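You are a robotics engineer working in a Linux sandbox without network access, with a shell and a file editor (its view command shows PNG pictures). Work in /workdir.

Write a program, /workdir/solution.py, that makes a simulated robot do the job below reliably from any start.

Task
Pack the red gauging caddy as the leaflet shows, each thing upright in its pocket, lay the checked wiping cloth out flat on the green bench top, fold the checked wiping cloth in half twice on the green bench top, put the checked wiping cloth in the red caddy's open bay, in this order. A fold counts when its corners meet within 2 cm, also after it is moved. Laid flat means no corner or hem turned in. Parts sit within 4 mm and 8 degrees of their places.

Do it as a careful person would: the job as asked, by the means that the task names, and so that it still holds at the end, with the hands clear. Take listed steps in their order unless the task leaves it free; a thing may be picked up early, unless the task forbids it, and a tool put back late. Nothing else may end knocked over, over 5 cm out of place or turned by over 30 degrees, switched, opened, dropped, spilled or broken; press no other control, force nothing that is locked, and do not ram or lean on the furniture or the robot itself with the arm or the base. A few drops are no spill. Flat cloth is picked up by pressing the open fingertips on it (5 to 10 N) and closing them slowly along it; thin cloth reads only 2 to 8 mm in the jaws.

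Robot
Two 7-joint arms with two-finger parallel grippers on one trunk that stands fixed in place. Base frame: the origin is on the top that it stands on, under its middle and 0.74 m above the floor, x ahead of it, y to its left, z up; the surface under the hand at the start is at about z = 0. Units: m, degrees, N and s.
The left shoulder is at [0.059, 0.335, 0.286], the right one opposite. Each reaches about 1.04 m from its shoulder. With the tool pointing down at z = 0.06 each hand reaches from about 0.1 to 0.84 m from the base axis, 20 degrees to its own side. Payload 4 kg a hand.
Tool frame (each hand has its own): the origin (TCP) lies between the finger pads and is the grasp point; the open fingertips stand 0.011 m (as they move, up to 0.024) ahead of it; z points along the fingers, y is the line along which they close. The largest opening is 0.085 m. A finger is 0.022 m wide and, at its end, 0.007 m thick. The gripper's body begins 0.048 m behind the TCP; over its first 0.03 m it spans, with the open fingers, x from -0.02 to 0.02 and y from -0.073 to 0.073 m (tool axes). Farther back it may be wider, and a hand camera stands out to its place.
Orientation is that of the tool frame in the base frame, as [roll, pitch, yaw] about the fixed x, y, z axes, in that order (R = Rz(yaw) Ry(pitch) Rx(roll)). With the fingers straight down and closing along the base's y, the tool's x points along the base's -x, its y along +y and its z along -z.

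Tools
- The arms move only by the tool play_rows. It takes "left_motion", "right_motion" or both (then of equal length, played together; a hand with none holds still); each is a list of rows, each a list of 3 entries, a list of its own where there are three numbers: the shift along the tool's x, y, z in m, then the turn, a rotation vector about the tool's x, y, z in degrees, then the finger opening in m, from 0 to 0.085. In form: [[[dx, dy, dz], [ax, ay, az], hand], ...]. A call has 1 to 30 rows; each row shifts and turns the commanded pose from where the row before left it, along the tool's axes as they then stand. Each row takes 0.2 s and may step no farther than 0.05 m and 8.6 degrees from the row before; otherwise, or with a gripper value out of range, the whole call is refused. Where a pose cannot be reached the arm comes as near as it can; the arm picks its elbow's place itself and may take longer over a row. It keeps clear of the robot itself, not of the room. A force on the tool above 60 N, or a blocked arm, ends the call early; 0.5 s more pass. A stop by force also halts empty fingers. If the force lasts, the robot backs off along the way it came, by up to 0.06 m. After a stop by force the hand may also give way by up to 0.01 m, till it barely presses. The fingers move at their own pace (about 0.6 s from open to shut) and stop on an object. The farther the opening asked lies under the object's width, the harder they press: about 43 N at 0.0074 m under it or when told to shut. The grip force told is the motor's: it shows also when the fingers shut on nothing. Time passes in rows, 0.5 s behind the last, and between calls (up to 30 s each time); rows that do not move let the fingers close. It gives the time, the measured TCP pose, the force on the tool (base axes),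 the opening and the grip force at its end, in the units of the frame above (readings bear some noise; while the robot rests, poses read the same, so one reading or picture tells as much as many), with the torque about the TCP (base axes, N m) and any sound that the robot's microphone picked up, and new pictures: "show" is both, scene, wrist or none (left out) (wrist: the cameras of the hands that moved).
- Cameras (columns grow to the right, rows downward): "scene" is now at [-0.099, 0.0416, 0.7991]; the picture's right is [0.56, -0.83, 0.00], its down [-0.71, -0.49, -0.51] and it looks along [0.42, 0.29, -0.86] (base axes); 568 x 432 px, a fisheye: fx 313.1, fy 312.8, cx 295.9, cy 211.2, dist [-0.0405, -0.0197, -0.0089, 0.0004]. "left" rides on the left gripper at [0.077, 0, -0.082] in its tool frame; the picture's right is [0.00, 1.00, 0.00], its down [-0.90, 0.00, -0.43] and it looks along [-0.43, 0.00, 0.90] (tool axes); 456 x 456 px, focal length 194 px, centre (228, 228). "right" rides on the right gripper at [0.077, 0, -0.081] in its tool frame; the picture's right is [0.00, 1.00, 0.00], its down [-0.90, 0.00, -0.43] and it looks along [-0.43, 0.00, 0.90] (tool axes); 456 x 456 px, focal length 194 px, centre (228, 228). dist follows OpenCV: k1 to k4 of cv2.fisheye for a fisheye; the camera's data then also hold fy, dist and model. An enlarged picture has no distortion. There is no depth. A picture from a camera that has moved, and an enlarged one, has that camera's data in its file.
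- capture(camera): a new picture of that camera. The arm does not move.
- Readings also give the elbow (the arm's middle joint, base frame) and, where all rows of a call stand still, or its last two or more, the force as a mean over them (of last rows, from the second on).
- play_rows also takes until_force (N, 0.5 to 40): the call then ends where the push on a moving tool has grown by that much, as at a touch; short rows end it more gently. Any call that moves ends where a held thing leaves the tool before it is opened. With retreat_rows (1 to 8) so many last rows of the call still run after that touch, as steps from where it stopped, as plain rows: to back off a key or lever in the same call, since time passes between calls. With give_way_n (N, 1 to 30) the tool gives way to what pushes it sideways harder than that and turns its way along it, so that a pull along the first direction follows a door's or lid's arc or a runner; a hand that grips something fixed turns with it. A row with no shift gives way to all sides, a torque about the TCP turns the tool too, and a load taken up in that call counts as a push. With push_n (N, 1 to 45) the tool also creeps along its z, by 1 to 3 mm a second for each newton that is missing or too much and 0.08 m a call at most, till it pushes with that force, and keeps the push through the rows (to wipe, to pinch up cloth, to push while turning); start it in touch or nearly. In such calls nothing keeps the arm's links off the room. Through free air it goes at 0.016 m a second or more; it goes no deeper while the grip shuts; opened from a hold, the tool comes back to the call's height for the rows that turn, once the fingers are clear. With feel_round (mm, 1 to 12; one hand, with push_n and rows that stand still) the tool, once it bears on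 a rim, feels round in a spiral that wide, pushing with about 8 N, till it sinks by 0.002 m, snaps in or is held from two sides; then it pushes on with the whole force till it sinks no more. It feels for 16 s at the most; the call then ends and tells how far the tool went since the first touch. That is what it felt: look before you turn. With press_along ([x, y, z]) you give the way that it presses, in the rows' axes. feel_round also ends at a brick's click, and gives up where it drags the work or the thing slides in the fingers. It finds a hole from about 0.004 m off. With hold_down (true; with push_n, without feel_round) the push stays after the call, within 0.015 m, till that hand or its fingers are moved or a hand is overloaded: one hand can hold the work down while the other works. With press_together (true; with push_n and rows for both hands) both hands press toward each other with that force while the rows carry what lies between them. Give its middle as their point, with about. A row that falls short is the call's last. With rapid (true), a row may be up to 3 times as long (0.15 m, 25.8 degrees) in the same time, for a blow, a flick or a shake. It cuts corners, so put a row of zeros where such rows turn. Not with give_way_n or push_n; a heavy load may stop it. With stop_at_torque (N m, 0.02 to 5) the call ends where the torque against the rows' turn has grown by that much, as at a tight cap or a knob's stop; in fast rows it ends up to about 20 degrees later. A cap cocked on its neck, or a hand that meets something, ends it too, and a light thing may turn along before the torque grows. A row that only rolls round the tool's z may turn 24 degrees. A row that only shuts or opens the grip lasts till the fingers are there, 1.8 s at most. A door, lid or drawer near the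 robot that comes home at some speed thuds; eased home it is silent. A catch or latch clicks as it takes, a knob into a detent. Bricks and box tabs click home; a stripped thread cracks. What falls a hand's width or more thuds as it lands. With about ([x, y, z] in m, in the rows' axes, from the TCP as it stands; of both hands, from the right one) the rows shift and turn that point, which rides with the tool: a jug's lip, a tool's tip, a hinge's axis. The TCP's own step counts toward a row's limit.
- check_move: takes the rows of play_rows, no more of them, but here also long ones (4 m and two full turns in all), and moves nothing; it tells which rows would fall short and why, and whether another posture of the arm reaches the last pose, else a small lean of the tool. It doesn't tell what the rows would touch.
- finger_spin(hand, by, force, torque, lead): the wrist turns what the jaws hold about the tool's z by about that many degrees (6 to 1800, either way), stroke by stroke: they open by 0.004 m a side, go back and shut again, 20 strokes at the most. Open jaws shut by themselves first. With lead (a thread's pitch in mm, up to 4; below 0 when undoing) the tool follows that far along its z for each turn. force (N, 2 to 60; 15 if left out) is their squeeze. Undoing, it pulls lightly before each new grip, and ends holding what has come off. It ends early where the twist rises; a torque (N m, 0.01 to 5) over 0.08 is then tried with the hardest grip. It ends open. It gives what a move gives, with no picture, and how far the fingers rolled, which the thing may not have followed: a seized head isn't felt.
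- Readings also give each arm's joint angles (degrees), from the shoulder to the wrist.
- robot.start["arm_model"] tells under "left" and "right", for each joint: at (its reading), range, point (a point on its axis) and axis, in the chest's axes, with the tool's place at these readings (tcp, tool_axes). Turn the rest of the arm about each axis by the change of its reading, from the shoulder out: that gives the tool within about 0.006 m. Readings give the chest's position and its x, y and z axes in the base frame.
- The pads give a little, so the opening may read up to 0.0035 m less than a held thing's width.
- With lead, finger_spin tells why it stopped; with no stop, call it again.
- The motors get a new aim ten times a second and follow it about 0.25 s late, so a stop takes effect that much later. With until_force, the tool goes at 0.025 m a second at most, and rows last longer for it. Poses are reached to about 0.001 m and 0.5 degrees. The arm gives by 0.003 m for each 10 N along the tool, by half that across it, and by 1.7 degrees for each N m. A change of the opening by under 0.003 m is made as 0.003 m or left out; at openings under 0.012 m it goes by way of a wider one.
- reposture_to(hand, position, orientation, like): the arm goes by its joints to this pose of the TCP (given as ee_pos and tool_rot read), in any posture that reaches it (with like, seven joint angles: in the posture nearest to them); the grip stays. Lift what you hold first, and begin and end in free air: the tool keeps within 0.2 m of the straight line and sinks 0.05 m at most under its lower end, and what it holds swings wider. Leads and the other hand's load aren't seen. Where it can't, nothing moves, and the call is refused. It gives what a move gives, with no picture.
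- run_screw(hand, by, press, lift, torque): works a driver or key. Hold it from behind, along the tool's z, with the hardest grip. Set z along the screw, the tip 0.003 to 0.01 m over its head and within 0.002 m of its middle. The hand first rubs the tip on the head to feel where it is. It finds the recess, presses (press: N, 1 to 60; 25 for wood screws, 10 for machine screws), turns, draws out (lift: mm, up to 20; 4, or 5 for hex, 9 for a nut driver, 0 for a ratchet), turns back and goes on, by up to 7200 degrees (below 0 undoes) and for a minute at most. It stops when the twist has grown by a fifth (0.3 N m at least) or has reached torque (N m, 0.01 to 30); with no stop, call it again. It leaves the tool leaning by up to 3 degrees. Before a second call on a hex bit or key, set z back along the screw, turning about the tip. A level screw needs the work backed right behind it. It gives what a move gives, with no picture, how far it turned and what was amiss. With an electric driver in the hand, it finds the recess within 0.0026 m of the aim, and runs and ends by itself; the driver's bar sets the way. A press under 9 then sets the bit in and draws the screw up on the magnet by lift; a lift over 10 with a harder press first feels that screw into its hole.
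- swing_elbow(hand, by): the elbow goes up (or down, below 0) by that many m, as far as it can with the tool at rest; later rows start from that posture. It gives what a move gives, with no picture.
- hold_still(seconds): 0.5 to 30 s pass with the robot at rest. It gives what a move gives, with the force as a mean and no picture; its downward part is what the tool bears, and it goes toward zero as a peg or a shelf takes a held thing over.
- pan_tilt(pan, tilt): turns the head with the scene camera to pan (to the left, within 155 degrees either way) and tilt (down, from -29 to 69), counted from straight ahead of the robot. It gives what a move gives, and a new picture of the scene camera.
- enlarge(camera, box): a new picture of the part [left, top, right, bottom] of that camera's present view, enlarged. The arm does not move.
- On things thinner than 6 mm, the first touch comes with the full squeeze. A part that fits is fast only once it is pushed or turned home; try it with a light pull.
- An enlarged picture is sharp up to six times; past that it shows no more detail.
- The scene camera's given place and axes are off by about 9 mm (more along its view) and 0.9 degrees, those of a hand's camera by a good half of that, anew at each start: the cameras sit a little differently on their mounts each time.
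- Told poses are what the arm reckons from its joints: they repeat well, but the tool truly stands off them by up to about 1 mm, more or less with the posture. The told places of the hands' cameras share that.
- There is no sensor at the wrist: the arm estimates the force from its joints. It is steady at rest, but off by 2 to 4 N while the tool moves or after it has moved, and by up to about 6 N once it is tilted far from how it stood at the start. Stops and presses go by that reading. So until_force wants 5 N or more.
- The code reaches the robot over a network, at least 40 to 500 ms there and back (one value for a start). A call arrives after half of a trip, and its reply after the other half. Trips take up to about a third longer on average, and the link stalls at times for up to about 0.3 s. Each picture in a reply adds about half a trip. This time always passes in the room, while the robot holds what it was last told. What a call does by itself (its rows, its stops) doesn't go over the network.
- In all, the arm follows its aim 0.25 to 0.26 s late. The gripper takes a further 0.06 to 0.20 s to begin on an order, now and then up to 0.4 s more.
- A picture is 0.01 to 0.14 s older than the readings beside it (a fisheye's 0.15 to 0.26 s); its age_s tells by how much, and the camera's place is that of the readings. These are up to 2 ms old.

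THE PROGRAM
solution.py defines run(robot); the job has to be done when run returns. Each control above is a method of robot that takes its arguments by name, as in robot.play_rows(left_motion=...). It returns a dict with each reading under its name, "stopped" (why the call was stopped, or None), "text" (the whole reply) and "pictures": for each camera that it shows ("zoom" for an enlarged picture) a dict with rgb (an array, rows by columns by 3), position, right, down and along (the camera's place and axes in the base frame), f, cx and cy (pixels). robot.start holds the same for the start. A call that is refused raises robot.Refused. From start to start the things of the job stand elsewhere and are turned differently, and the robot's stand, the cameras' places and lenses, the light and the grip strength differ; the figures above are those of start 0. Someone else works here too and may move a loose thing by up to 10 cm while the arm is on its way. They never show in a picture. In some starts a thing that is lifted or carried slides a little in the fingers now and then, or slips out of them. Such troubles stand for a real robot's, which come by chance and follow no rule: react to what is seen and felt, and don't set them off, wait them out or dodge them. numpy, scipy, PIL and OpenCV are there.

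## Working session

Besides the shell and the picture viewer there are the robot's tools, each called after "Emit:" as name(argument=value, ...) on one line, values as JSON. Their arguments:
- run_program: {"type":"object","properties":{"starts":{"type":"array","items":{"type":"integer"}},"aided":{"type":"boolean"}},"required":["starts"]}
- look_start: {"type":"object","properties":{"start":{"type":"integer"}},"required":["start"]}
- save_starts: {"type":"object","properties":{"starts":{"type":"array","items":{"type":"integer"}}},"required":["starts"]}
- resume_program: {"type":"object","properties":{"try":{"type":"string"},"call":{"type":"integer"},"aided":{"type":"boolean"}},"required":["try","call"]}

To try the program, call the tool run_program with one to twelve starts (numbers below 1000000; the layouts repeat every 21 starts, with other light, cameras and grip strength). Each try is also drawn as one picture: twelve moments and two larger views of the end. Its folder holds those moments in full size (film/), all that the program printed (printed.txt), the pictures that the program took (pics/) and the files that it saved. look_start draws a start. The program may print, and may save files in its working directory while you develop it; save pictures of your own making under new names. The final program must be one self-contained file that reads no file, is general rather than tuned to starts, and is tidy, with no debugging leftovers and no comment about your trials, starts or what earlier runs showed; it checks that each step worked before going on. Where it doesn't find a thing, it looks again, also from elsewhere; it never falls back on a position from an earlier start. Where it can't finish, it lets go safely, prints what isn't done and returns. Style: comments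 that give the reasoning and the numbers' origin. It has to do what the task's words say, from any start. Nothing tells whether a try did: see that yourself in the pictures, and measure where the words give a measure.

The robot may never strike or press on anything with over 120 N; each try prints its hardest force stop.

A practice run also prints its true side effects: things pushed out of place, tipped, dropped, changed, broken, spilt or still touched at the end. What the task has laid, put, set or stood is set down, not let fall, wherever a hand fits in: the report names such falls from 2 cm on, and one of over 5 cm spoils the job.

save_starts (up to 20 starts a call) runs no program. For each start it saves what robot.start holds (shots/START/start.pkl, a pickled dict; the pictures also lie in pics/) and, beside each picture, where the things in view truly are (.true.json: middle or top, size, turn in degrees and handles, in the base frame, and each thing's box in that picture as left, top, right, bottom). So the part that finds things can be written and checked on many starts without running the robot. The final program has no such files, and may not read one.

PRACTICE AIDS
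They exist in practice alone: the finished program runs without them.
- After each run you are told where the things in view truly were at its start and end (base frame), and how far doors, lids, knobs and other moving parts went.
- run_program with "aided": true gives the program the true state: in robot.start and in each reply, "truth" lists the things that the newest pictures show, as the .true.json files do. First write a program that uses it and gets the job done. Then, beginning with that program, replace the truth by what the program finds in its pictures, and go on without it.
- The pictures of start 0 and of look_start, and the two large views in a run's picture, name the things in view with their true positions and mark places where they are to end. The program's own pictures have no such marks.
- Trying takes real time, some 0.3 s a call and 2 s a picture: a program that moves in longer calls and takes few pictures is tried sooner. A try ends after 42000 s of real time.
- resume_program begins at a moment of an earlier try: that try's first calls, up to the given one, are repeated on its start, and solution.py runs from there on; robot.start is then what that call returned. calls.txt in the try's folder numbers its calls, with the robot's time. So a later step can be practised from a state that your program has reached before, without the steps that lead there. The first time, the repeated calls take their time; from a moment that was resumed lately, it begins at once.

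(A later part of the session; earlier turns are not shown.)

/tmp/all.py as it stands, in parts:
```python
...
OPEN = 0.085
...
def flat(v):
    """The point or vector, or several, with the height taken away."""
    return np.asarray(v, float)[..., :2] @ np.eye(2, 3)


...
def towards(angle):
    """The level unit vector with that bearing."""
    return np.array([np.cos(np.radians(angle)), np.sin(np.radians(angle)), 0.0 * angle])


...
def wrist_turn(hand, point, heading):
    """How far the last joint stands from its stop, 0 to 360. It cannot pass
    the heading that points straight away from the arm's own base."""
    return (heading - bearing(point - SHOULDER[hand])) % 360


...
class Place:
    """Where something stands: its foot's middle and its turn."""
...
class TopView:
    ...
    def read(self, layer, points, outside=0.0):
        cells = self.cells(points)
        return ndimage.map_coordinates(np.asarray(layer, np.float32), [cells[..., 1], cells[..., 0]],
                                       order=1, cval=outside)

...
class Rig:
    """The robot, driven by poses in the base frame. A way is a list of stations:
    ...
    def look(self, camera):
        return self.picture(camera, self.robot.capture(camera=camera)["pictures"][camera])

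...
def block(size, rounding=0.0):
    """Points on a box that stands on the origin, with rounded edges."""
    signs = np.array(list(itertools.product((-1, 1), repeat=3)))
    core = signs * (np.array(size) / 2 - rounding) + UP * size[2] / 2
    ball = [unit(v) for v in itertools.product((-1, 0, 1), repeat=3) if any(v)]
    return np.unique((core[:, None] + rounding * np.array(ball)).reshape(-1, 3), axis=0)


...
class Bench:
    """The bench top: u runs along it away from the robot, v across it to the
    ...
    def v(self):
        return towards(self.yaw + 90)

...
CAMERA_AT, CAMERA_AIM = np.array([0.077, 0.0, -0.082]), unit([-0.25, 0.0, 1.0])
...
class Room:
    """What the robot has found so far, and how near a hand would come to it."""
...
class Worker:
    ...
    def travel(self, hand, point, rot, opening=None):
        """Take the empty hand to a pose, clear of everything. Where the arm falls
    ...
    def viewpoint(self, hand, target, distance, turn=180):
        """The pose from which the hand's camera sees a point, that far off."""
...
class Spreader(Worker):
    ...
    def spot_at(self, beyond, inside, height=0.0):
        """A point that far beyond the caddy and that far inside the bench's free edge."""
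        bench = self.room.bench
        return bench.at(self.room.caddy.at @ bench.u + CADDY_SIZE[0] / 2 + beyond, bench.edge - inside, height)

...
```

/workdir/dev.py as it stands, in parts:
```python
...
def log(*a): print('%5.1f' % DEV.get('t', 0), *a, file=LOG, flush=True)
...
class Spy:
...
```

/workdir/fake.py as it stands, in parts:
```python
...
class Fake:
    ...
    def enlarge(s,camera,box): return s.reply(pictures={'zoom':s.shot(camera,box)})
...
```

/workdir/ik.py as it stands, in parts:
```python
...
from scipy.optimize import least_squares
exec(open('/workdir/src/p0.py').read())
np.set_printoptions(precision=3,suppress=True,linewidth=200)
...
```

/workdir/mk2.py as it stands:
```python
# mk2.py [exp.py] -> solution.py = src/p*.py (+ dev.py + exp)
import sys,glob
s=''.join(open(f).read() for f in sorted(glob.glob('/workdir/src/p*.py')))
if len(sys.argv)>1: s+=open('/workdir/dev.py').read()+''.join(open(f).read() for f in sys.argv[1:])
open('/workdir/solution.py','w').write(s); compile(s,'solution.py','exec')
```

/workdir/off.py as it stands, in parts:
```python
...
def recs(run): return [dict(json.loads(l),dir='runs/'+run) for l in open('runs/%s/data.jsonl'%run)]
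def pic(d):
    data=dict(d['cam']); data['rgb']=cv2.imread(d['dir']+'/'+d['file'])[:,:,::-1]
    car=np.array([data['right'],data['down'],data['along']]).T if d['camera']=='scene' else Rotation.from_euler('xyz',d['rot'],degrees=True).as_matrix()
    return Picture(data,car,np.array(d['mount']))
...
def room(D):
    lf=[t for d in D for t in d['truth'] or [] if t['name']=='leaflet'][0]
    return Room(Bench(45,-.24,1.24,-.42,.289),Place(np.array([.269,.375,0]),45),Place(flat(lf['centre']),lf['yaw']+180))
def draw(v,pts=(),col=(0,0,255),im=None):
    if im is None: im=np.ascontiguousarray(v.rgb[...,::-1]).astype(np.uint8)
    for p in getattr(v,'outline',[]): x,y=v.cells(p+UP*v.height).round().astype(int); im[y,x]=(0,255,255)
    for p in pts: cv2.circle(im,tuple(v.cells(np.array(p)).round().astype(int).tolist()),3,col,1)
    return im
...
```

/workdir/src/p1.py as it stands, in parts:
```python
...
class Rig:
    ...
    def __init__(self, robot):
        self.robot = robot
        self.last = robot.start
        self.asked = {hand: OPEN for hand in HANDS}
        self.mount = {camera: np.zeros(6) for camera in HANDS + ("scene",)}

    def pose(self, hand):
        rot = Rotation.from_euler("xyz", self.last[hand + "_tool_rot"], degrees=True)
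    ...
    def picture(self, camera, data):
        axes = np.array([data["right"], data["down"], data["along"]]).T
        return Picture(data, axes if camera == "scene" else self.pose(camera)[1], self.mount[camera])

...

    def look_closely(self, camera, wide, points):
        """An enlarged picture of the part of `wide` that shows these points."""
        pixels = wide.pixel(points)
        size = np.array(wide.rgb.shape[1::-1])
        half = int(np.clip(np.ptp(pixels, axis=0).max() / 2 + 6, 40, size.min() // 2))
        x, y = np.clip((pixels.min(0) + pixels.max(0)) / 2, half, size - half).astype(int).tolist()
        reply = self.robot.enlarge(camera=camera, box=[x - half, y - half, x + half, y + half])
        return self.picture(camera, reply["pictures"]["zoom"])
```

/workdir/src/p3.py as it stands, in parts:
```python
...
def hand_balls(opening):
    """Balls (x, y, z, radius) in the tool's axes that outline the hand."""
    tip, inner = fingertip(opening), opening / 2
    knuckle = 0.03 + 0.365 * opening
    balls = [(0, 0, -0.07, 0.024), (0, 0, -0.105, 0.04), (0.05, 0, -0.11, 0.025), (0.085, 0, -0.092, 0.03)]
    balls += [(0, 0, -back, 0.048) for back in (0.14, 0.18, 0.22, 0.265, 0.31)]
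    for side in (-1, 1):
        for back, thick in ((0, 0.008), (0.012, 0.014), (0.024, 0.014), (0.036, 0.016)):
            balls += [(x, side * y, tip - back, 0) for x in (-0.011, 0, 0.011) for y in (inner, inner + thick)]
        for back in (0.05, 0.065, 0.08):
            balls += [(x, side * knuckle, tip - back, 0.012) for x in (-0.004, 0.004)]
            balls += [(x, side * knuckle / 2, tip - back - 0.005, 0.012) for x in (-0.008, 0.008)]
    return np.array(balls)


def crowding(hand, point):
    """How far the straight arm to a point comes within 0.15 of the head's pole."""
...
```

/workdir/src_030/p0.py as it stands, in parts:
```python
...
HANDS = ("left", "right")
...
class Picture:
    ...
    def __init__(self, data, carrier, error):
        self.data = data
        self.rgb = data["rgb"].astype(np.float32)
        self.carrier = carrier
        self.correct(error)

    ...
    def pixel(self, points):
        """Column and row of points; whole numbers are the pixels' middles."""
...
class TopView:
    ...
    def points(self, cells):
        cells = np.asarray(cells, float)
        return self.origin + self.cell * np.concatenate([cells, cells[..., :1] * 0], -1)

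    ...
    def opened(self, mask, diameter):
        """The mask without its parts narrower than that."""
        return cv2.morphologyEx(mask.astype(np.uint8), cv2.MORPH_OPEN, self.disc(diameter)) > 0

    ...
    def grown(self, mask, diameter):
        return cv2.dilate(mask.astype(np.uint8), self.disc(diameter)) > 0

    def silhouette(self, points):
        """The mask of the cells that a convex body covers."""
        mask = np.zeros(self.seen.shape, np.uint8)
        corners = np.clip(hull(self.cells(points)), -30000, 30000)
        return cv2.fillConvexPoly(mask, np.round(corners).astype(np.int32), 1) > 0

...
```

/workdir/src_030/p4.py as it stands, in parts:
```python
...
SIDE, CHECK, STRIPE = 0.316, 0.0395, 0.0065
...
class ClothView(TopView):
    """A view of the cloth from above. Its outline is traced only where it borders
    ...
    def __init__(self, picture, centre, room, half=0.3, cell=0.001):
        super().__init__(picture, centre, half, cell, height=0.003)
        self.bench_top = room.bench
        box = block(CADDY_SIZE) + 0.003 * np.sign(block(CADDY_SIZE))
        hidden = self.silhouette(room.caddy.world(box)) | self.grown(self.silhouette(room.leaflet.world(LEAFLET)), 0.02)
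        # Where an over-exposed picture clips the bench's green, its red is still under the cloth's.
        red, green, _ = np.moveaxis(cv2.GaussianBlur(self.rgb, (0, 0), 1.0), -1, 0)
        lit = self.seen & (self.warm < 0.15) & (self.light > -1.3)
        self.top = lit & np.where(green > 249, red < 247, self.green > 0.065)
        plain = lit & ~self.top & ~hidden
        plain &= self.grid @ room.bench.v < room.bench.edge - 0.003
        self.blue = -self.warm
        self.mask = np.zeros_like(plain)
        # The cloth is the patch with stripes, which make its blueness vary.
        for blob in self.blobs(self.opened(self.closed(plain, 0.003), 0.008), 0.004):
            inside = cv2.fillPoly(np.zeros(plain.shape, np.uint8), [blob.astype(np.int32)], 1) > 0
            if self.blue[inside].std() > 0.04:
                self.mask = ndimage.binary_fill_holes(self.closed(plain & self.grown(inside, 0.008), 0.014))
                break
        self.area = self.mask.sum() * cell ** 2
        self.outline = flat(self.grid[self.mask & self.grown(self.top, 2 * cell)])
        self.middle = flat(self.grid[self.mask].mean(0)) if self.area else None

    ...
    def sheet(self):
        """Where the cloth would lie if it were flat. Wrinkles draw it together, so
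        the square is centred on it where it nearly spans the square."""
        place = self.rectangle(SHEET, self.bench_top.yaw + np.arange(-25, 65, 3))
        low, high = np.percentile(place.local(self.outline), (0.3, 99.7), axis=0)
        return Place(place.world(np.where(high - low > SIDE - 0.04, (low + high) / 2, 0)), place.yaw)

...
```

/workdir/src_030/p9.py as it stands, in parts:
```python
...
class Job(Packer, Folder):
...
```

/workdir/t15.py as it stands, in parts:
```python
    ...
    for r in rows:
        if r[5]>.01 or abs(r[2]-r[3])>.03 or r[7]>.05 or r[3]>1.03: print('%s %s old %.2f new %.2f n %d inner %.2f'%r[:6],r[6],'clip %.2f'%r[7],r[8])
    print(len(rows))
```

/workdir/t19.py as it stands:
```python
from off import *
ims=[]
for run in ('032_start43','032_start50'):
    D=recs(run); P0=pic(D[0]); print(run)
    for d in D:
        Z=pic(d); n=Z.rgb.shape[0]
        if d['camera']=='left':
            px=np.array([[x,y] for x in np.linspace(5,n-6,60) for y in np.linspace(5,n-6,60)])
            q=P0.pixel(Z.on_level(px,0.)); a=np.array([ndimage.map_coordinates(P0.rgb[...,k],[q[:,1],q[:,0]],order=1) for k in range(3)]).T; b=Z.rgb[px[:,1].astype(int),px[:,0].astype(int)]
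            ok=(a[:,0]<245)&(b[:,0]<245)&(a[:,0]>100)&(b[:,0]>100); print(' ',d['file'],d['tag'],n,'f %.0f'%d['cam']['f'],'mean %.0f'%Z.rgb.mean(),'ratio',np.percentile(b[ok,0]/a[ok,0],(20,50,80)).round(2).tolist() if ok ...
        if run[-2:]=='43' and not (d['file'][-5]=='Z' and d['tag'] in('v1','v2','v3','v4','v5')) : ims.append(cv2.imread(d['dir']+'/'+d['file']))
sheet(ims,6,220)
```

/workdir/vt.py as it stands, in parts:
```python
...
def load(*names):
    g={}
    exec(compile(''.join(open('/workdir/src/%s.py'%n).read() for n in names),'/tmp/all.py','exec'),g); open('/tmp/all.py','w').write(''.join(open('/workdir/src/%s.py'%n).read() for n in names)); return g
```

View /tmp/a.png

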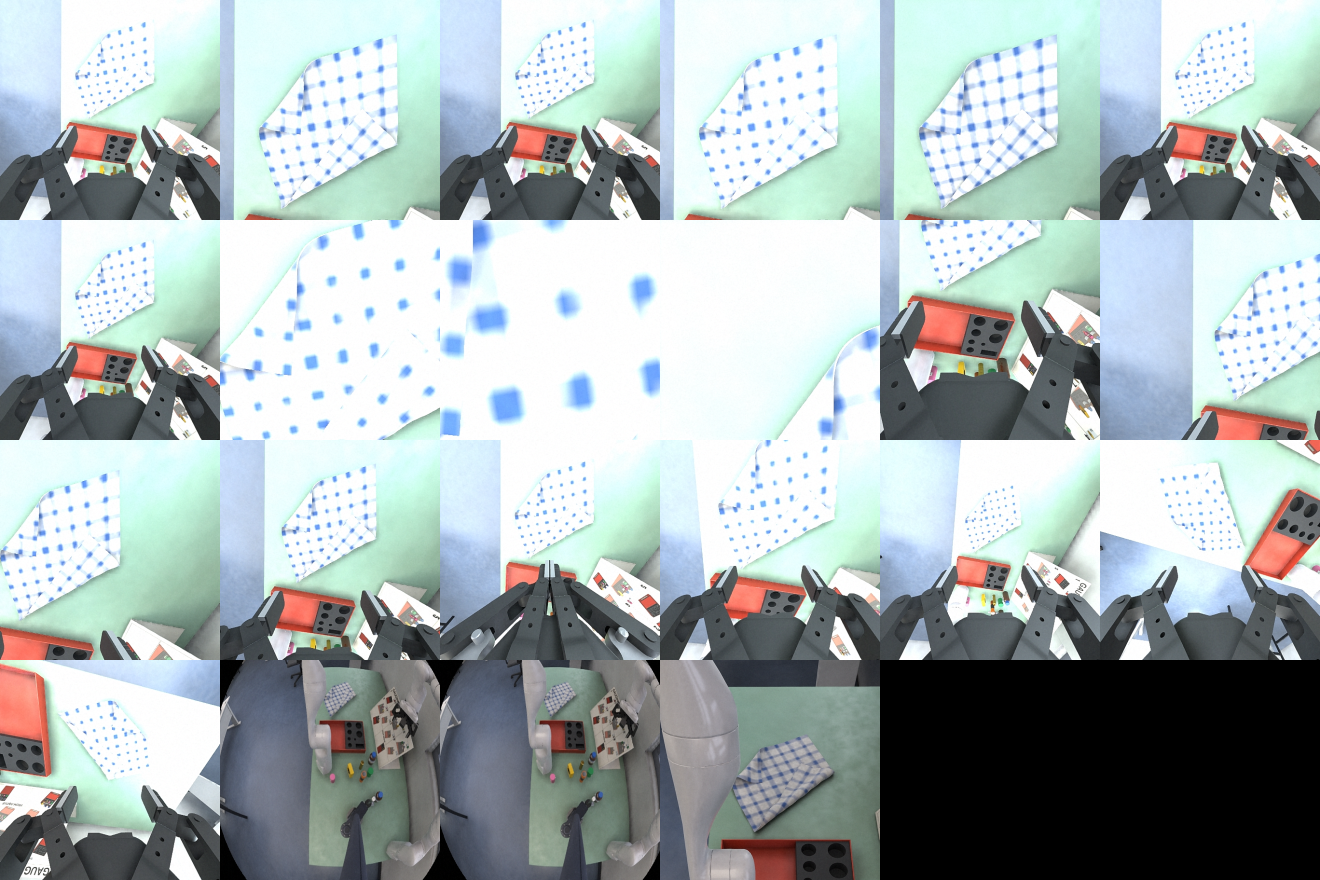

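```bash
cd /workdir; cat > e19.py <<'E'
def run(robot):
    rig = DEV['rig'] = Rig(Spy(robot)); w = Job(rig)
    lf = [t for t in robot.start['truth'] if t['name'] == 'leaflet'][0]
    w.room = Room(Bench(45, -.24, 1.24, -.42, .289), Place(np.array([.269, .375, 0]), 45), Place(flat(lf['centre']), lf['yaw'] + 180))
    c = w.spot_at(.234, .19)
    def zoom(*box): rig.robot.enlarge(camera='left', box=list(box))
    dark, cloth = (150, 290, 310, 450), (110, 0, 370, 260)
    try:
        DEV['tag'] = 'v0'; heading = 45 + 195
        w.travel('left', *w.viewpoint('left', c + towards(heading) * .043, .4, wrist_turn('left', c, heading)), OPEN)
        rig.look('left')
        for b in [dark] + [cloth] * 8 + [dark] * 5 + [cloth] * 3: zoom(*b)
        rig.look('left'); zoom(*cloth); rig.robot.hold_still(seconds=5); zoom(*cloth); zoom(*cloth)
    except Exception: log(traceback.format_exc())
E
python mk2.py devc.py e19.py; sed -i "s/032_/033_/g" t19.py
```

```text
(no output)
```

Emit:
run_program(starts=[43,50], aided=true)

```text
start 43: the program ran to its end; ended at 12 s after 24 calls; force stops 0; side effects: none; picture: runs/033_start43/film.png
truly, at the start (base frame, m): dip bottle middle [0.311, 0.118, 0.048], turned -59.0 degrees; dip bottle middle [0.179, -0.044, 0.048], turned -111.0 degrees; dip tape middle [0.153, 0.183, 0.032], turned 154.0 degrees; water paste tub middle [0.243, 0.081, 0.026], turned 42.0 degrees; fuel paste tub middle [0.04, 0.237, 0.029], turned -153.0 degrees; dip weight middle [0.225, 0.148, 0.044], turned -175.0 degrees; safety torch middle [0.179, 0.099, 0.048], turned 155.0 degrees; cased thermometer middle [0.117, -0.018, 0.072], turned -135.0 degrees; checked wiping cloth middle [0.512, 0.63, 0.004], its own corners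 [[0.464, 0.663, 0.002], [0.312, 0.537, 0.014], [0.604, 0.635, 0.002], [0.711, 0.711, 0.001]], 69% lying open; green bench top top [0.403, 0.304, 0.0], turned -135.0 degrees; red caddy's open bay top [0.218, 0.425, 0.004], turned -135.0 degrees; leaflet middle [0.533, 0.13, 0.133], turned -134.0 degrees; gauging caddy middle [0.269, 0.375, 0.019], turned -135.0 degrees
truly, at the end (base frame, m): dip bottle middle [0.311, 0.118, 0.048], turned -59.0 degrees; dip bottle middle [0.179, -0.044, 0.048], turned -111.0 degrees; dip tape middle [0.153, 0.183, 0.032], turned 154.0 degrees; water paste tub middle [0.243, 0.081, 0.026], turned 42.0 degrees; fuel paste tub middle [0.04, 0.237, 0.029], turned -153.0 degrees; dip weight middle [0.225, 0.148, 0.044], turned -175.0 degrees; safety torch middle [0.179, 0.099, 0.048], turned 155.0 degrees; cased thermometer middle [0.117, -0.018, 0.072], turned -135.0 degrees; checked wiping cloth middle [0.512, 0.63, 0.004], its own corners [[0.464, 0.663, 0.002], [0.312, 0.537, 0.014], [0.604, 0.635, 0.002], [0.711, 0.711, 0.001]], 69% lying open; green bench top top [0.403, 0.304, 0.0], turned -135.0 degrees; red caddy's open bay top [0.218, 0.425, 0.004], turned -135.0 degrees; leaflet middle [0.533, 0.13, 0.133], turned -134.0 degrees; gauging caddy middle [0.269, 0.375, 0.019], turned -135.0 degrees

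start 50: the program ran to its end; ended at 16 s after 24 calls; force stops 0; side effects: none; picture: runs/033_start50/film.png
truly, at the start (base frame, m): dip bottle middle [0.221, -0.088, 0.048], turned 107.0 degrees; dip bottle middle [0.236, 0.177, 0.048], turned -45.0 degrees; dip tape middle [0.093, 0.098, 0.032], turned -76.0 degrees; water paste tub middle [0.053, 0.197, 0.026], turned 164.0 degrees; fuel paste tub middle [0.167, 0.083, 0.029], turned 156.0 degrees; dip weight middle [0.187, 0.143, 0.044], turned -135.0 degrees; safety torch middle [0.299, 0.118, 0.048], turned 141.0 degrees; cased thermometer middle [0.117, -0.018, 0.072], turned -135.0 degrees; checked wiping cloth middle [0.547, 0.611, 0.004], its own corners [[0.497, 0.641, 0.002], [0.351, 0.508, 0.014], [0.639, 0.62, 0.002], [0.742, 0.7, 0.001]], 70% lying open; green bench top top [0.403, 0.304, 0.0], turned -135.0 degrees; red caddy's open bay top [0.218, 0.425, 0.004], turned -135.0 degrees; leaflet middle [0.462, 0.079, 0.133], turned -138.0 degrees; gauging caddy middle [0.269, 0.375, 0.019], turned -135.0 degrees
truly, at the end (base frame, m): dip bottle middle [0.221, -0.088, 0.048], turned 107.0 degrees; dip bottle middle [0.236, 0.177, 0.048], turned -45.0 degrees; dip tape middle [0.093, 0.098, 0.032], turned -76.0 degrees; water paste tub middle [0.053, 0.197, 0.026], turned 164.0 degrees; fuel paste tub middle [0.167, 0.083, 0.029], turned 156.0 degrees; dip weight middle [0.187, 0.143, 0.044], turned -135.0 degrees; safety torch middle [0.299, 0.118, 0.048], turned 141.0 degrees; cased thermometer middle [0.117, -0.018, 0.072], turned -135.0 degrees; checked wiping cloth middle [0.547, 0.611, 0.004], its own corners [[0.497, 0.641, 0.002], [0.351, 0.508, 0.014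], [0.639, 0.62, 0.002], [0.742, 0.7, 0.001]], 70% lying open; green bench top top [0.403, 0.304, 0.0], turned -135.0 degrees; red caddy's open bay top [0.218, 0.425, 0.004], turned -135.0 degrees; leaflet middle [0.462, 0.079, 0.133], turned -138.0 degrees; gauging caddy middle [0.269, 0.375, 0.019], turned -135.0 degrees
```

```bash
cd /workdir; python t19.py
```

```text
033_start43
  p002_left.png v0 456 f 194 mean 189 ratio [0.99, 1.0, 1.01] clip 0.24
  p003_leftZ.png v0 456 f 554 mean 147 ratio [1.15, 1.26, 1.32] clip 0.25
  p004_leftZ.png v0 456 f 341 mean 245 ratio [0.99, 1.02, 1.04] clip 0.58
  p005_leftZ.png v0 456 f 341 mean 236 ratio [0.89, 0.91, 0.93] clip 0.22
  p006_leftZ.png v0 456 f 341 mean 218 ratio [0.77, 0.79, 0.81] clip 0.13
  p007_leftZ.png v0 456 f 341 mean 228 ratio [0.83, 0.85, 0.87] clip 0.16
  p008_leftZ.png v0 456 f 341 mean 237 ratio [0.9, 0.92, 0.94] clip 0.25
  p009_leftZ.png v0 456 f 341 mean 244 ratio [0.98, 1.01, 1.03] clip 0.57
  p010_leftZ.png v0 456 f 341 mean 240 ratio [0.93, 0.96, 0.98] clip 0.47
  p011_leftZ.png v0 456 f 341 mean 239 ratio [0.92, 0.94, 0.96] clip 0.39
  p012_leftZ.png v0 456 f 554 mean 131 ratio [1.02, 1.09, 1.13] clip 0.15
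  p013_leftZ.png v0 456 f 554 mean 128 ratio [1.0, 1.06, 1.1] clip 0.14
  p014_leftZ.png v0 456 f 554 mean 127 ratio [0.99, 1.05, 1.09] clip 0.14
  p015_leftZ.png v0 456 f 554 mean 128 ratio [0.99, 1.05, 1.09] clip 0.14
  p016_leftZ.png v0 456 f 554 mean 120 ratio [0.93, 0.98, 1.02] clip 0.11
  p017_leftZ.png v0 456 f 341 mean 231 ratio [0.85, 0.88, 0.9] clip 0.18
  p018_leftZ.png v0 456 f 341 mean 234 ratio [0.87, 0.9, 0.92] clip 0.19
  p019_leftZ.png v0 456 f 341 mean 238 ratio [0.91, 0.93, 0.95] clip 0.30
  p020_left.png v0 456 f 194 mean 191 ratio [1.01, 1.03, 1.04] clip 0.25
  p021_leftZ.png v0 456 f 341 mean 235 ratio [0.89, 0.91, 0.93] clip 0.21
  p023_leftZ.png v0 456 f 341 mean 235 ratio [0.89, 0.91, 0.93] clip 0.21
  p024_leftZ.png v0 456 f 341 mean 227 ratio [0.82, 0.84, 0.86] clip 0.16
033_start50
  p002_left.png v0 456 f 194 mean 156 ratio [1.0, 1.0, 1.01] clip 0.05
  p003_leftZ.png v0 456 f 554 mean 128 ratio [1.28, 1.45, 1.52] clip 0.18
  p004_leftZ.png v0 456 f 341 mean 237 ratio [1.15, 1.17, 1.19] clip 0.48
  p005_leftZ.png v0 456 f 341 mean 198 ratio [0.9, 0.91, 0.92] clip 0.08
  p006_leftZ.png v0 456 f 341 mean 196 ratio [0.89, 0.9, 0.91] clip 0.07
  p007_leftZ.png v0 456 f 341 mean 179 ratio [0.81, 0.82, 0.83] clip 0.00
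  p008_leftZ.png v0 456 f 341 mean 190 ratio [0.86, 0.87, 0.88] clip 0.03
  p009_leftZ.png v0 456 f 341 mean 191 ratio [0.86, 0.88, 0.89] clip 0.04
  p010_leftZ.png v0 456 f 341 mean 200 ratio [0.9, 0.92, 0.93] clip 0.09
  p011_leftZ.png v0 456 f 341 mean 198 ratio [0.9, 0.91, 0.92] clip 0.08
  p012_leftZ.png v0 456 f 554 mean 108 ratio [1.12, 1.19, 1.24] clip 0.10
  p013_leftZ.png v0 456 f 554 mean 105 ratio [1.09, 1.15, 1.2] clip 0.09
  p014_leftZ.png v0 456 f 554 mean 110 ratio [1.13, 1.21, 1.26] clip 0.10
  p015_leftZ.png v0 456 f 554 mean 104 ratio [1.08, 1.14, 1.19] clip 0.09
  p016_leftZ.png v0 456 f 554 mean 103 ratio [1.07, 1.13, 1.18] clip 0.08
  p017_leftZ.png v0 456 f 341 mean 198 ratio [0.89, 0.91, 0.92] clip 0.08
  p018_leftZ.png v0 456 f 341 mean 188 ratio [0.85, 0.86, 0.87] clip 0.03
  p019_leftZ.png v0 456 f 341 mean 200 ratio [0.91, 0.92, 0.93] clip 0.09
  p020_left.png v0 456 f 194 mean 170 ratio [1.1, 1.1, 1.11] clip 0.09
  p021_leftZ.png v0 456 f 341 mean 187 ratio [0.85, 0.86, 0.87] clip 0.02
  p023_leftZ.png v0 456 f 341 mean 194 ratio [0.88, 0.89, 0.9] clip 0.05
  p024_leftZ.png v0 456 f 341 mean 200 ratio [0.91, 0.92, 0.93] clip 0.09
```

```bash
cd /workdir; python - <<'E'
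s=open('e19.py').read()
s=s.replace("for b in [dark] + [cloth] * 8 + [dark] * 5 + [cloth] * 3: zoom(*b)","for b in ([dark] * 6 + [cloth] * 14 if lf['centre'][0] > .5 else [cloth] * 3 + [dark] * 14 + [cloth] * 3): zoom(*b)").replace("        rig.look('left'); zoom(*cloth); rig.robot.hold_still(seconds=5); zoom(*cloth); zoom(*cloth)\n","")
open('e19.py','w').write(s)
E
python mk2.py devc.py e19.py; sed -i "s/033_/034_/g" t19.py
```

```text
(no output)
```

Emit:
run_program(starts=[43,50], aided=true)

```text
start 43: the program ran to its end; ended at 7 s after 22 calls; force stops 0; side effects: none; picture: runs/034_start43/film.png
truly, at the start (base frame, m): dip bottle middle [0.311, 0.118, 0.048], turned -59.0 degrees; dip bottle middle [0.179, -0.044, 0.048], turned -111.0 degrees; dip tape middle [0.153, 0.183, 0.032], turned 154.0 degrees; water paste tub middle [0.243, 0.081, 0.026], turned 42.0 degrees; fuel paste tub middle [0.04, 0.237, 0.029], turned -153.0 degrees; dip weight middle [0.225, 0.148, 0.044], turned -175.0 degrees; safety torch middle [0.179, 0.099, 0.048], turned 155.0 degrees; cased thermometer middle [0.117, -0.018, 0.072], turned -135.0 degrees; checked wiping cloth middle [0.512, 0.63, 0.004], its own corners [[0.464, 0.663, 0.002], [0.312, 0.537, 0.014], [0.604, 0.635, 0.002], [0.711, 0.711, 0.001]], 69% lying open; green bench top top [0.403, 0.304, 0.0], turned -135.0 degrees; red caddy's open bay top [0.218, 0.425, 0.004], turned -135.0 degrees; leaflet middle [0.533, 0.13, 0.133], turned -134.0 degrees; gauging caddy middle [0.269, 0.375, 0.019], turned -135.0 degrees
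truly, at the end (base frame, m): dip bottle middle [0.311, 0.118, 0.048], turned -59.0 degrees; dip bottle middle [0.179, -0.044, 0.048], turned -111.0 degrees; dip tape middle [0.153, 0.183, 0.032], turned 154.0 degrees; water paste tub middle [0.243, 0.081, 0.026], turned 42.0 degrees; fuel paste tub middle [0.04, 0.237, 0.029], turned -153.0 degrees; dip weight middle [0.225, 0.148, 0.044], turned -175.0 degrees; safety torch middle [0.179, 0.099, 0.048], turned 155.0 degrees; cased thermometer middle [0.117, -0.018, 0.072], turned -135.0 degrees; checked wiping cloth middle [0.512, 0.63, 0.004], its own corners [[0.464, 0.663, 0.002], [0.312, 0.537, 0.014], [0.604, 0.635, 0.002], [0.711, 0.711, 0.001]], 69% lying open; green bench top top [0.403, 0.304, 0.0], turned -135.0 degrees; red caddy's open bay top [0.218, 0.425, 0.004], turned -135.0 degrees; leaflet middle [0.533, 0.13, 0.133], turned -134.0 degrees; gauging caddy middle [0.269, 0.375, 0.019], turned -135.0 degrees

start 50: the program ran to its end; ended at 10 s after 22 calls; force stops 0; side effects: none; picture: runs/034_start50/film.png
truly, at the start (base frame, m): dip bottle middle [0.221, -0.088, 0.048], turned 107.0 degrees; dip bottle middle [0.236, 0.177, 0.048], turned -45.0 degrees; dip tape middle [0.093, 0.098, 0.032], turned -76.0 degrees; water paste tub middle [0.053, 0.197, 0.026], turned 164.0 degrees; fuel paste tub middle [0.167, 0.083, 0.029], turned 156.0 degrees; dip weight middle [0.187, 0.143, 0.044], turned -135.0 degrees; safety torch middle [0.299, 0.118, 0.048], turned 141.0 degrees; cased thermometer middle [0.117, -0.018, 0.072], turned -135.0 degrees; checked wiping cloth middle [0.547, 0.611, 0.004], its own corners [[0.497, 0.641, 0.002], [0.351, 0.508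, 0.014], [0.639, 0.62, 0.002], [0.742, 0.7, 0.001]], 70% lying open; green bench top top [0.403, 0.304, 0.0], turned -135.0 degrees; red caddy's open bay top [0.218, 0.425, 0.004], turned -135.0 degrees; leaflet middle [0.462, 0.079, 0.133], turned -138.0 degrees; gauging caddy middle [0.269, 0.375, 0.019], turned -135.0 degrees
truly, at the end (base frame, m): dip bottle middle [0.221, -0.088, 0.048], turned 107.0 degrees; dip bottle middle [0.236, 0.177, 0.048], turned -45.0 degrees; dip tape middle [0.093, 0.098, 0.032], turned -76.0 degrees; water paste tub middle [0.053, 0.197, 0.026], turned 164.0 degrees; fuel paste tub middle [0.167, 0.083, 0.029], turned 156.0 degrees; dip weight middle [0.187, 0.143, 0.044], turned -135.0 degrees; safety torch middle [0.299, 0.118, 0.048], turned 141.0 degrees; cased thermometer middle [0.117, -0.018, 0.072], turned -135.0 degrees; checked wiping cloth middle [0.547, 0.611, 0.004], its own corners [[0.497, 0.641, 0.002], [0.351, 0.508, 0.014], [0.639, 0.62, 0.002], [0.742, 0.7, 0.001]], 70% lying open; green bench top top [0.403, 0.304, 0.0], turned -135.0 degrees; red caddy's open bay top [0.218, 0.425, 0.004], turned -135.0 degrees; leaflet middle [0.462, 0.079, 0.133], turned -138.0 degrees; gauging caddy middle [0.269, 0.375, 0.019], turned -135.0 degrees
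```

```bash
cd /workdir; python t19.py
```

```text
034_start43
  p002_left.png v0 456 f 194 mean 188 ratio [0.99, 1.0, 1.01] clip 0.24
  p003_leftZ.png v0 456 f 554 mean 147 ratio [1.14, 1.26, 1.31] clip 0.25
  p004_leftZ.png v0 456 f 554 mean 143 ratio [1.12, 1.22, 1.27] clip 0.23
  p005_leftZ.png v0 456 f 554 mean 154 ratio [1.21, 1.34, 1.4] clip 0.28
  p006_leftZ.png v0 456 f 554 mean 140 ratio [1.09, 1.18, 1.23] clip 0.20
  p007_leftZ.png v0 456 f 554 mean 147 ratio [1.14, 1.25, 1.31] clip 0.24
  p008_leftZ.png v0 456 f 554 mean 155 ratio [1.21, 1.35, 1.41] clip 0.28
  p009_leftZ.png v0 456 f 341 mean 252 ratio [1.16, 1.25, 1.31] clip 0.90
  p010_leftZ.png v0 456 f 341 mean 251 ratio [1.14, 1.2, 1.23] clip 0.83
  p011_leftZ.png v0 456 f 341 mean 251 ratio [1.13, 1.18, 1.21] clip 0.80
  p012_leftZ.png v0 456 f 341 mean 250 ratio [1.11, 1.15, 1.17] clip 0.71
  p013_leftZ.png v0 456 f 341 mean 249 ratio [1.09, 1.12, 1.14] clip 0.67
  p014_leftZ.png v0 456 f 341 mean 249 ratio [1.09, 1.12, 1.14] clip 0.66
  p015_leftZ.png v0 456 f 341 mean 249 ratio [1.09, 1.12, 1.14] clip 0.66
  p016_leftZ.png v0 456 f 341 mean 245 ratio [1.01, 1.04, 1.06] clip 0.60
  p017_leftZ.png v0 456 f 341 mean 249 ratio [1.08, 1.11, 1.13] clip 0.65
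  p018_leftZ.png v0 456 f 341 mean 250 ratio [1.1, 1.14, 1.16] clip 0.68
  p019_leftZ.png v0 456 f 341 mean 251 ratio [1.13, 1.17, 1.2] clip 0.77
  p020_leftZ.png v0 456 f 341 mean 250 ratio [1.11, 1.14, 1.16] clip 0.69
  p021_leftZ.png v0 456 f 341 mean 250 ratio [1.11, 1.15, 1.17] clip 0.71
  p022_leftZ.png v0 456 f 341 mean 251 ratio [1.13, 1.19, 1.22] clip 0.81
034_start50
  p002_left.png v0 456 f 194 mean 155 ratio [1.0, 1.0, 1.01] clip 0.05
  p003_leftZ.png v0 456 f 341 mean 198 ratio [0.9, 0.91, 0.93] clip 0.08
  p004_leftZ.png v0 456 f 341 mean 203 ratio [0.92, 0.94, 0.95] clip 0.10
  p005_leftZ.png v0 456 f 341 mean 198 ratio [0.9, 0.91, 0.93] clip 0.08
  p006_leftZ.png v0 456 f 554 mean 104 ratio [1.08, 1.13, 1.18] clip 0.08
  p007_leftZ.png v0 456 f 554 mean 95 ratio [1.0, 1.04, 1.08] clip 0.05
  p008_leftZ.png v0 456 f 554 mean 101 ratio [1.05, 1.1, 1.14] clip 0.08
  p009_leftZ.png v0 456 f 554 mean 102 ratio [1.06, 1.11, 1.15] clip 0.08
  p010_leftZ.png v0 456 f 554 mean 106 ratio [1.1, 1.16, 1.21] clip 0.09
  p011_leftZ.png v0 456 f 554 mean 105 ratio [1.09, 1.15, 1.19] clip 0.09
  p012_leftZ.png v0 456 f 554 mean 107 ratio [1.11, 1.17, 1.22] clip 0.09
  p013_leftZ.png v0 456 f 554 mean 104 ratio [1.09, 1.13, 1.18] clip 0.08
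  p014_leftZ.png v0 456 f 554 mean 108 ratio [1.13, 1.18, 1.23] clip 0.10
  p015_leftZ.png v0 456 f 554 mean 103 ratio [1.07, 1.12, 1.17] clip 0.08
  p016_leftZ.png v0 456 f 554 mean 102 ratio [1.07, 1.12, 1.16] clip 0.08
  p017_leftZ.png v0 456 f 554 mean 105 ratio [1.09, 1.14, 1.19] clip 0.08
  p018_leftZ.png v0 456 f 554 mean 100 ratio [1.04, 1.09, 1.13] clip 0.07
  p019_leftZ.png v0 456 f 554 mean 106 ratio [1.11, 1.16, 1.21] clip 0.09
  p020_leftZ.png v0 456 f 341 mean 208 ratio [0.95, 0.96, 0.97] clip 0.12
  p021_leftZ.png v0 456 f 341 mean 187 ratio [0.85, 0.86, 0.87] clip 0.02
  p022_leftZ.png v0 456 f 341 mean 190 ratio [0.86, 0.87, 0.89] clip 0.03
```

```bash
cd /workdir; python - <<'E'
p='src/p1.py'; s=open(p).read()
s=s.replace('''        self.mount = {camera: np.zeros(6) for camera in HANDS + ("scene",)}
''','''        self.mount = {camera: np.zeros(6) for camera in HANDS + ("scene",)}
        self.metered = set()
''')
old=s[s.index("    def look_closely"):]
s=s.replace(old,'''    def enlarge(self, camera, wide, middle, half):
        size = np.array(wide.rgb.shape[1::-1])
        half = int(np.clip(half, 40, size.min() // 2))
        x, y = np.clip(middle, half, size - half).astype(int).tolist()
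        reply = self.robot.enlarge(camera=camera, box=[x - half, y - half, x + half, y + half])
        return self.picture(camera, reply["pictures"]["zoom"])

    def meter(self, camera, wide):
        """A camera's enlargements keep the exposure of their first three. In strong
        light these show the brightest patch, or the bench would later clip to white."""
        self.metered.add(camera)
        brightness = cv2.blur(wide.rgb[..., 1], (81, 81))
        for _ in range(3 * (brightness.max() > 170)):
            self.enlarge(camera, wide, np.unravel_index(brightness.argmax(), brightness.shape)[::-1], 40)

    def look_closely(self, camera, wide, points):
        """An enlarged picture of the part of `wide` that shows these points. The
        exposure flickers by a tenth, so a much clipped one is taken again."""
        if camera not in self.metered:
            self.meter(camera, wide)
        pixels, pictures = wide.pixel(points), []
        while len(pictures) < 4 and all(picture.clipped > 0.15 for picture in pictures):
            pictures.append(self.enlarge(camera, wide, (pixels.min(0) + pixels.max(0)) / 2,
                                         np.ptp(pixels, axis=0).max() / 2 + 6))
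        return min(pictures, key=lambda picture: picture.clipped)
''')
open(p,'w').write(s)
p='src/p0.py'; s=open(p).read()
s=s.replace('''        self.carrier = carrier
''','''        self.clipped = (self.rgb.min(-1) > 249).mean()
        self.carrier = carrier
''')
open(p,'w').write(s)
p='src/p4.py'; s=open(p).read()
old=s[s.index("        # Where an over-exposed picture clips"):s.index("        plain = lit & ~self.top")]
s=s.replace(old,'''        for side in (-1, 1):
            finger = block((0.03, 0.036, 0.05)) + [0, side * 0.056, -0.035] - CAMERA_AT
            hidden |= self.silhouette(self.eye + finger @ picture.carrier.T)
        # Where a bright picture clips the bench's green, its red is still under the cloth's.
        # So it is on the thin rims of the blue checks, whose blue clips first.
        red, green, blue = np.moveaxis(cv2.GaussianBlur(self.rgb, (0, 0), 1.0), -1, 0)
        lit = self.seen & (self.warm < 0.15) & (self.light > -1.3)
        self.top = lit & np.where(green > 249, red < 248, (self.green > 0.065) & (blue < 250))
        self.top &= (green <= 249) | self.opened(self.top, 0.006)
''')
s=s.replace("self.mask & self.grown(self.top, 2 * cell)","self.mask & self.grown(self.top & ~self.mask, 2 * cell)")
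open(p,'w').write(s)
E
sed -i "s/if r\[5\]>.01 or abs(r\[2\]-r\[3\])>.03 or r\[7\]>.05 or r\[3\]>1.03/if r[5]>.01 or abs(r[2]-r[3])>.012 or r[3]>1.0 or abs(r[3]-(r[8] or 0))>.07/" t15.py; python t15.py '0[23][08-9]_*'
cat > t20.py <<'E'
from off import *
globals().update(load('p0','p1','p2','p3','p4'))
ims=[]
for run,fs in (('032_start43',(3,5,6,18)),('033_start43',(7,8,10,11)),('032_start50',(3,30)),('029_start91',(284,276))):
    D=recs(run)
    for f in fs:
        d=[x for x in D if x['file']=='p%03d_leftZ.png'%f][0]; R=room(D); c=flat(cloth(d)['centre'])
        P=pic(d); v=ClothView(P,c,R); im=np.ascontiguousarray(v.rgb[...,::-1]).astype(np.uint8); im[v.top]=im[v.top]*[.7,1,.7]; im[v.mask]=im[v.mask]*[1,.8,1]; ims.append(draw(v,im=im)); print(run,f,'%.2f clip %.2f'%(v.area/SIDE**2,P.clipped))
sheet(ims,4,330)
for run in sorted(glob.glob('runs/030*')):
    D=recs(run[5:]); print(run[-3:],[int(cv2.blur(pic([d for d in D if d['camera']==c and d['file'][-5]!='Z'][-1 if 0 else 0]).rgb[...,1],(81,81)).max()) for c in('scene','left','right')],[round(max(pic(d).clipped for d in D if d['camera']==c and d['file'][-5]=='Z'),2) for c in('scene','left','right')])
E
python t20.py
```

```text
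028_start43 p297_leftZ.png old 1.32 new 1.30 n 587 inner 0.00 [229.  254.3 253.2] clip 0.90 0.69
028_start43 p323_leftZ.png old 1.56 new 1.47 n 931 inner 0.00 [222.5 253.8 246.6] clip 0.75 0.71
028_start50 p348_leftZ.png old 1.35 new 1.33 n 777 inner 0.00 [205.9 238.3 208. ] clip 0.28 0.7
028_start50 p354_leftZ.png old 1.42 new 1.39 n 956 inner 0.00 [201.4 233.4 203.9] clip 0.16 0.71
028_start70 p320_leftZ.png old 0.87 new 0.87 n 1113 inner 0.00 [156.9 199.2 185.8] clip 0.01 0.94
028_start74 p258_leftZ.png old 0.92 new 0.78 n 1044 inner 0.00 [192.5 229.3 205.4] clip 0.27 0.69
028_start74 p269_leftZ.png old 0.74 new 0.67 n 880 inner 0.00 [163.  192.9 173.6] clip 0.00 0.69
030_start94 p158_leftZ.png old 0.68 new 0.23 n 402 inner 0.00 [173.8 208.5 203.3] clip 0.00 0.69
322
032_start43 3 0.66 clip 0.17
032_start43 5 0.66 clip 0.23
032_start43 6 0.66 clip 0.14
032_start43 18 0.66 clip 0.20
033_start43 7 0.66 clip 0.17
033_start43 8 0.66 clip 0.28
033_start43 10 1.16 clip 0.49
033_start43 11 1.02 clip 0.42
032_start50 3 0.66 clip 0.03
032_start50 30 0.65 clip 0.09
029_start91 284 0.22 clip 0.12
029_start91 276 0.26 clip 0.21
100 [208, 232, 226] [np.float64(0.0), np.float64(0.21), np.float64(0.14)]
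101 [197, 183, 216] [np.float64(0.0), np.float64(0.0), np.float64(0.02)]
102 [167, 218, 250] [np.float64(0.0), np.float64(0.02), np.float64(0.32)]
t88 [244, 176, 169] [np.float64(0.0), np.float64(0.02), np.float64(0.0)]
t89 [235, 209, 182] [np.float64(0.03), np.float64(0.03), np.float64(0.02)]
t90 [237, 231, 204] [np.float64(0.08), np.float64(0.17), np.float64(0.0)]
t93 [206, 190, 213] [np.float64(0.0), np.float64(0.05), np.float64(0.02)]
t94 [236, 179, 200] [np.float64(0.0), np.float64(0.02), np.float64(0.0)]
t96 [252, 193, 181] [np.float64(0.08), np.float64(0.04), np.float64(0.0)]
t97 [245, 161, 185] [np.float64(0.09), np.float64(0.0), np.float64(0.01)]
t98 [242, 179, 198] [np.float64(0.08), np.float64(0.05), np.float64(0.0)]
t99 [241, 215, 172] [np.float64(0.09), np.float64(0.28), np.float64(0.0)]
```

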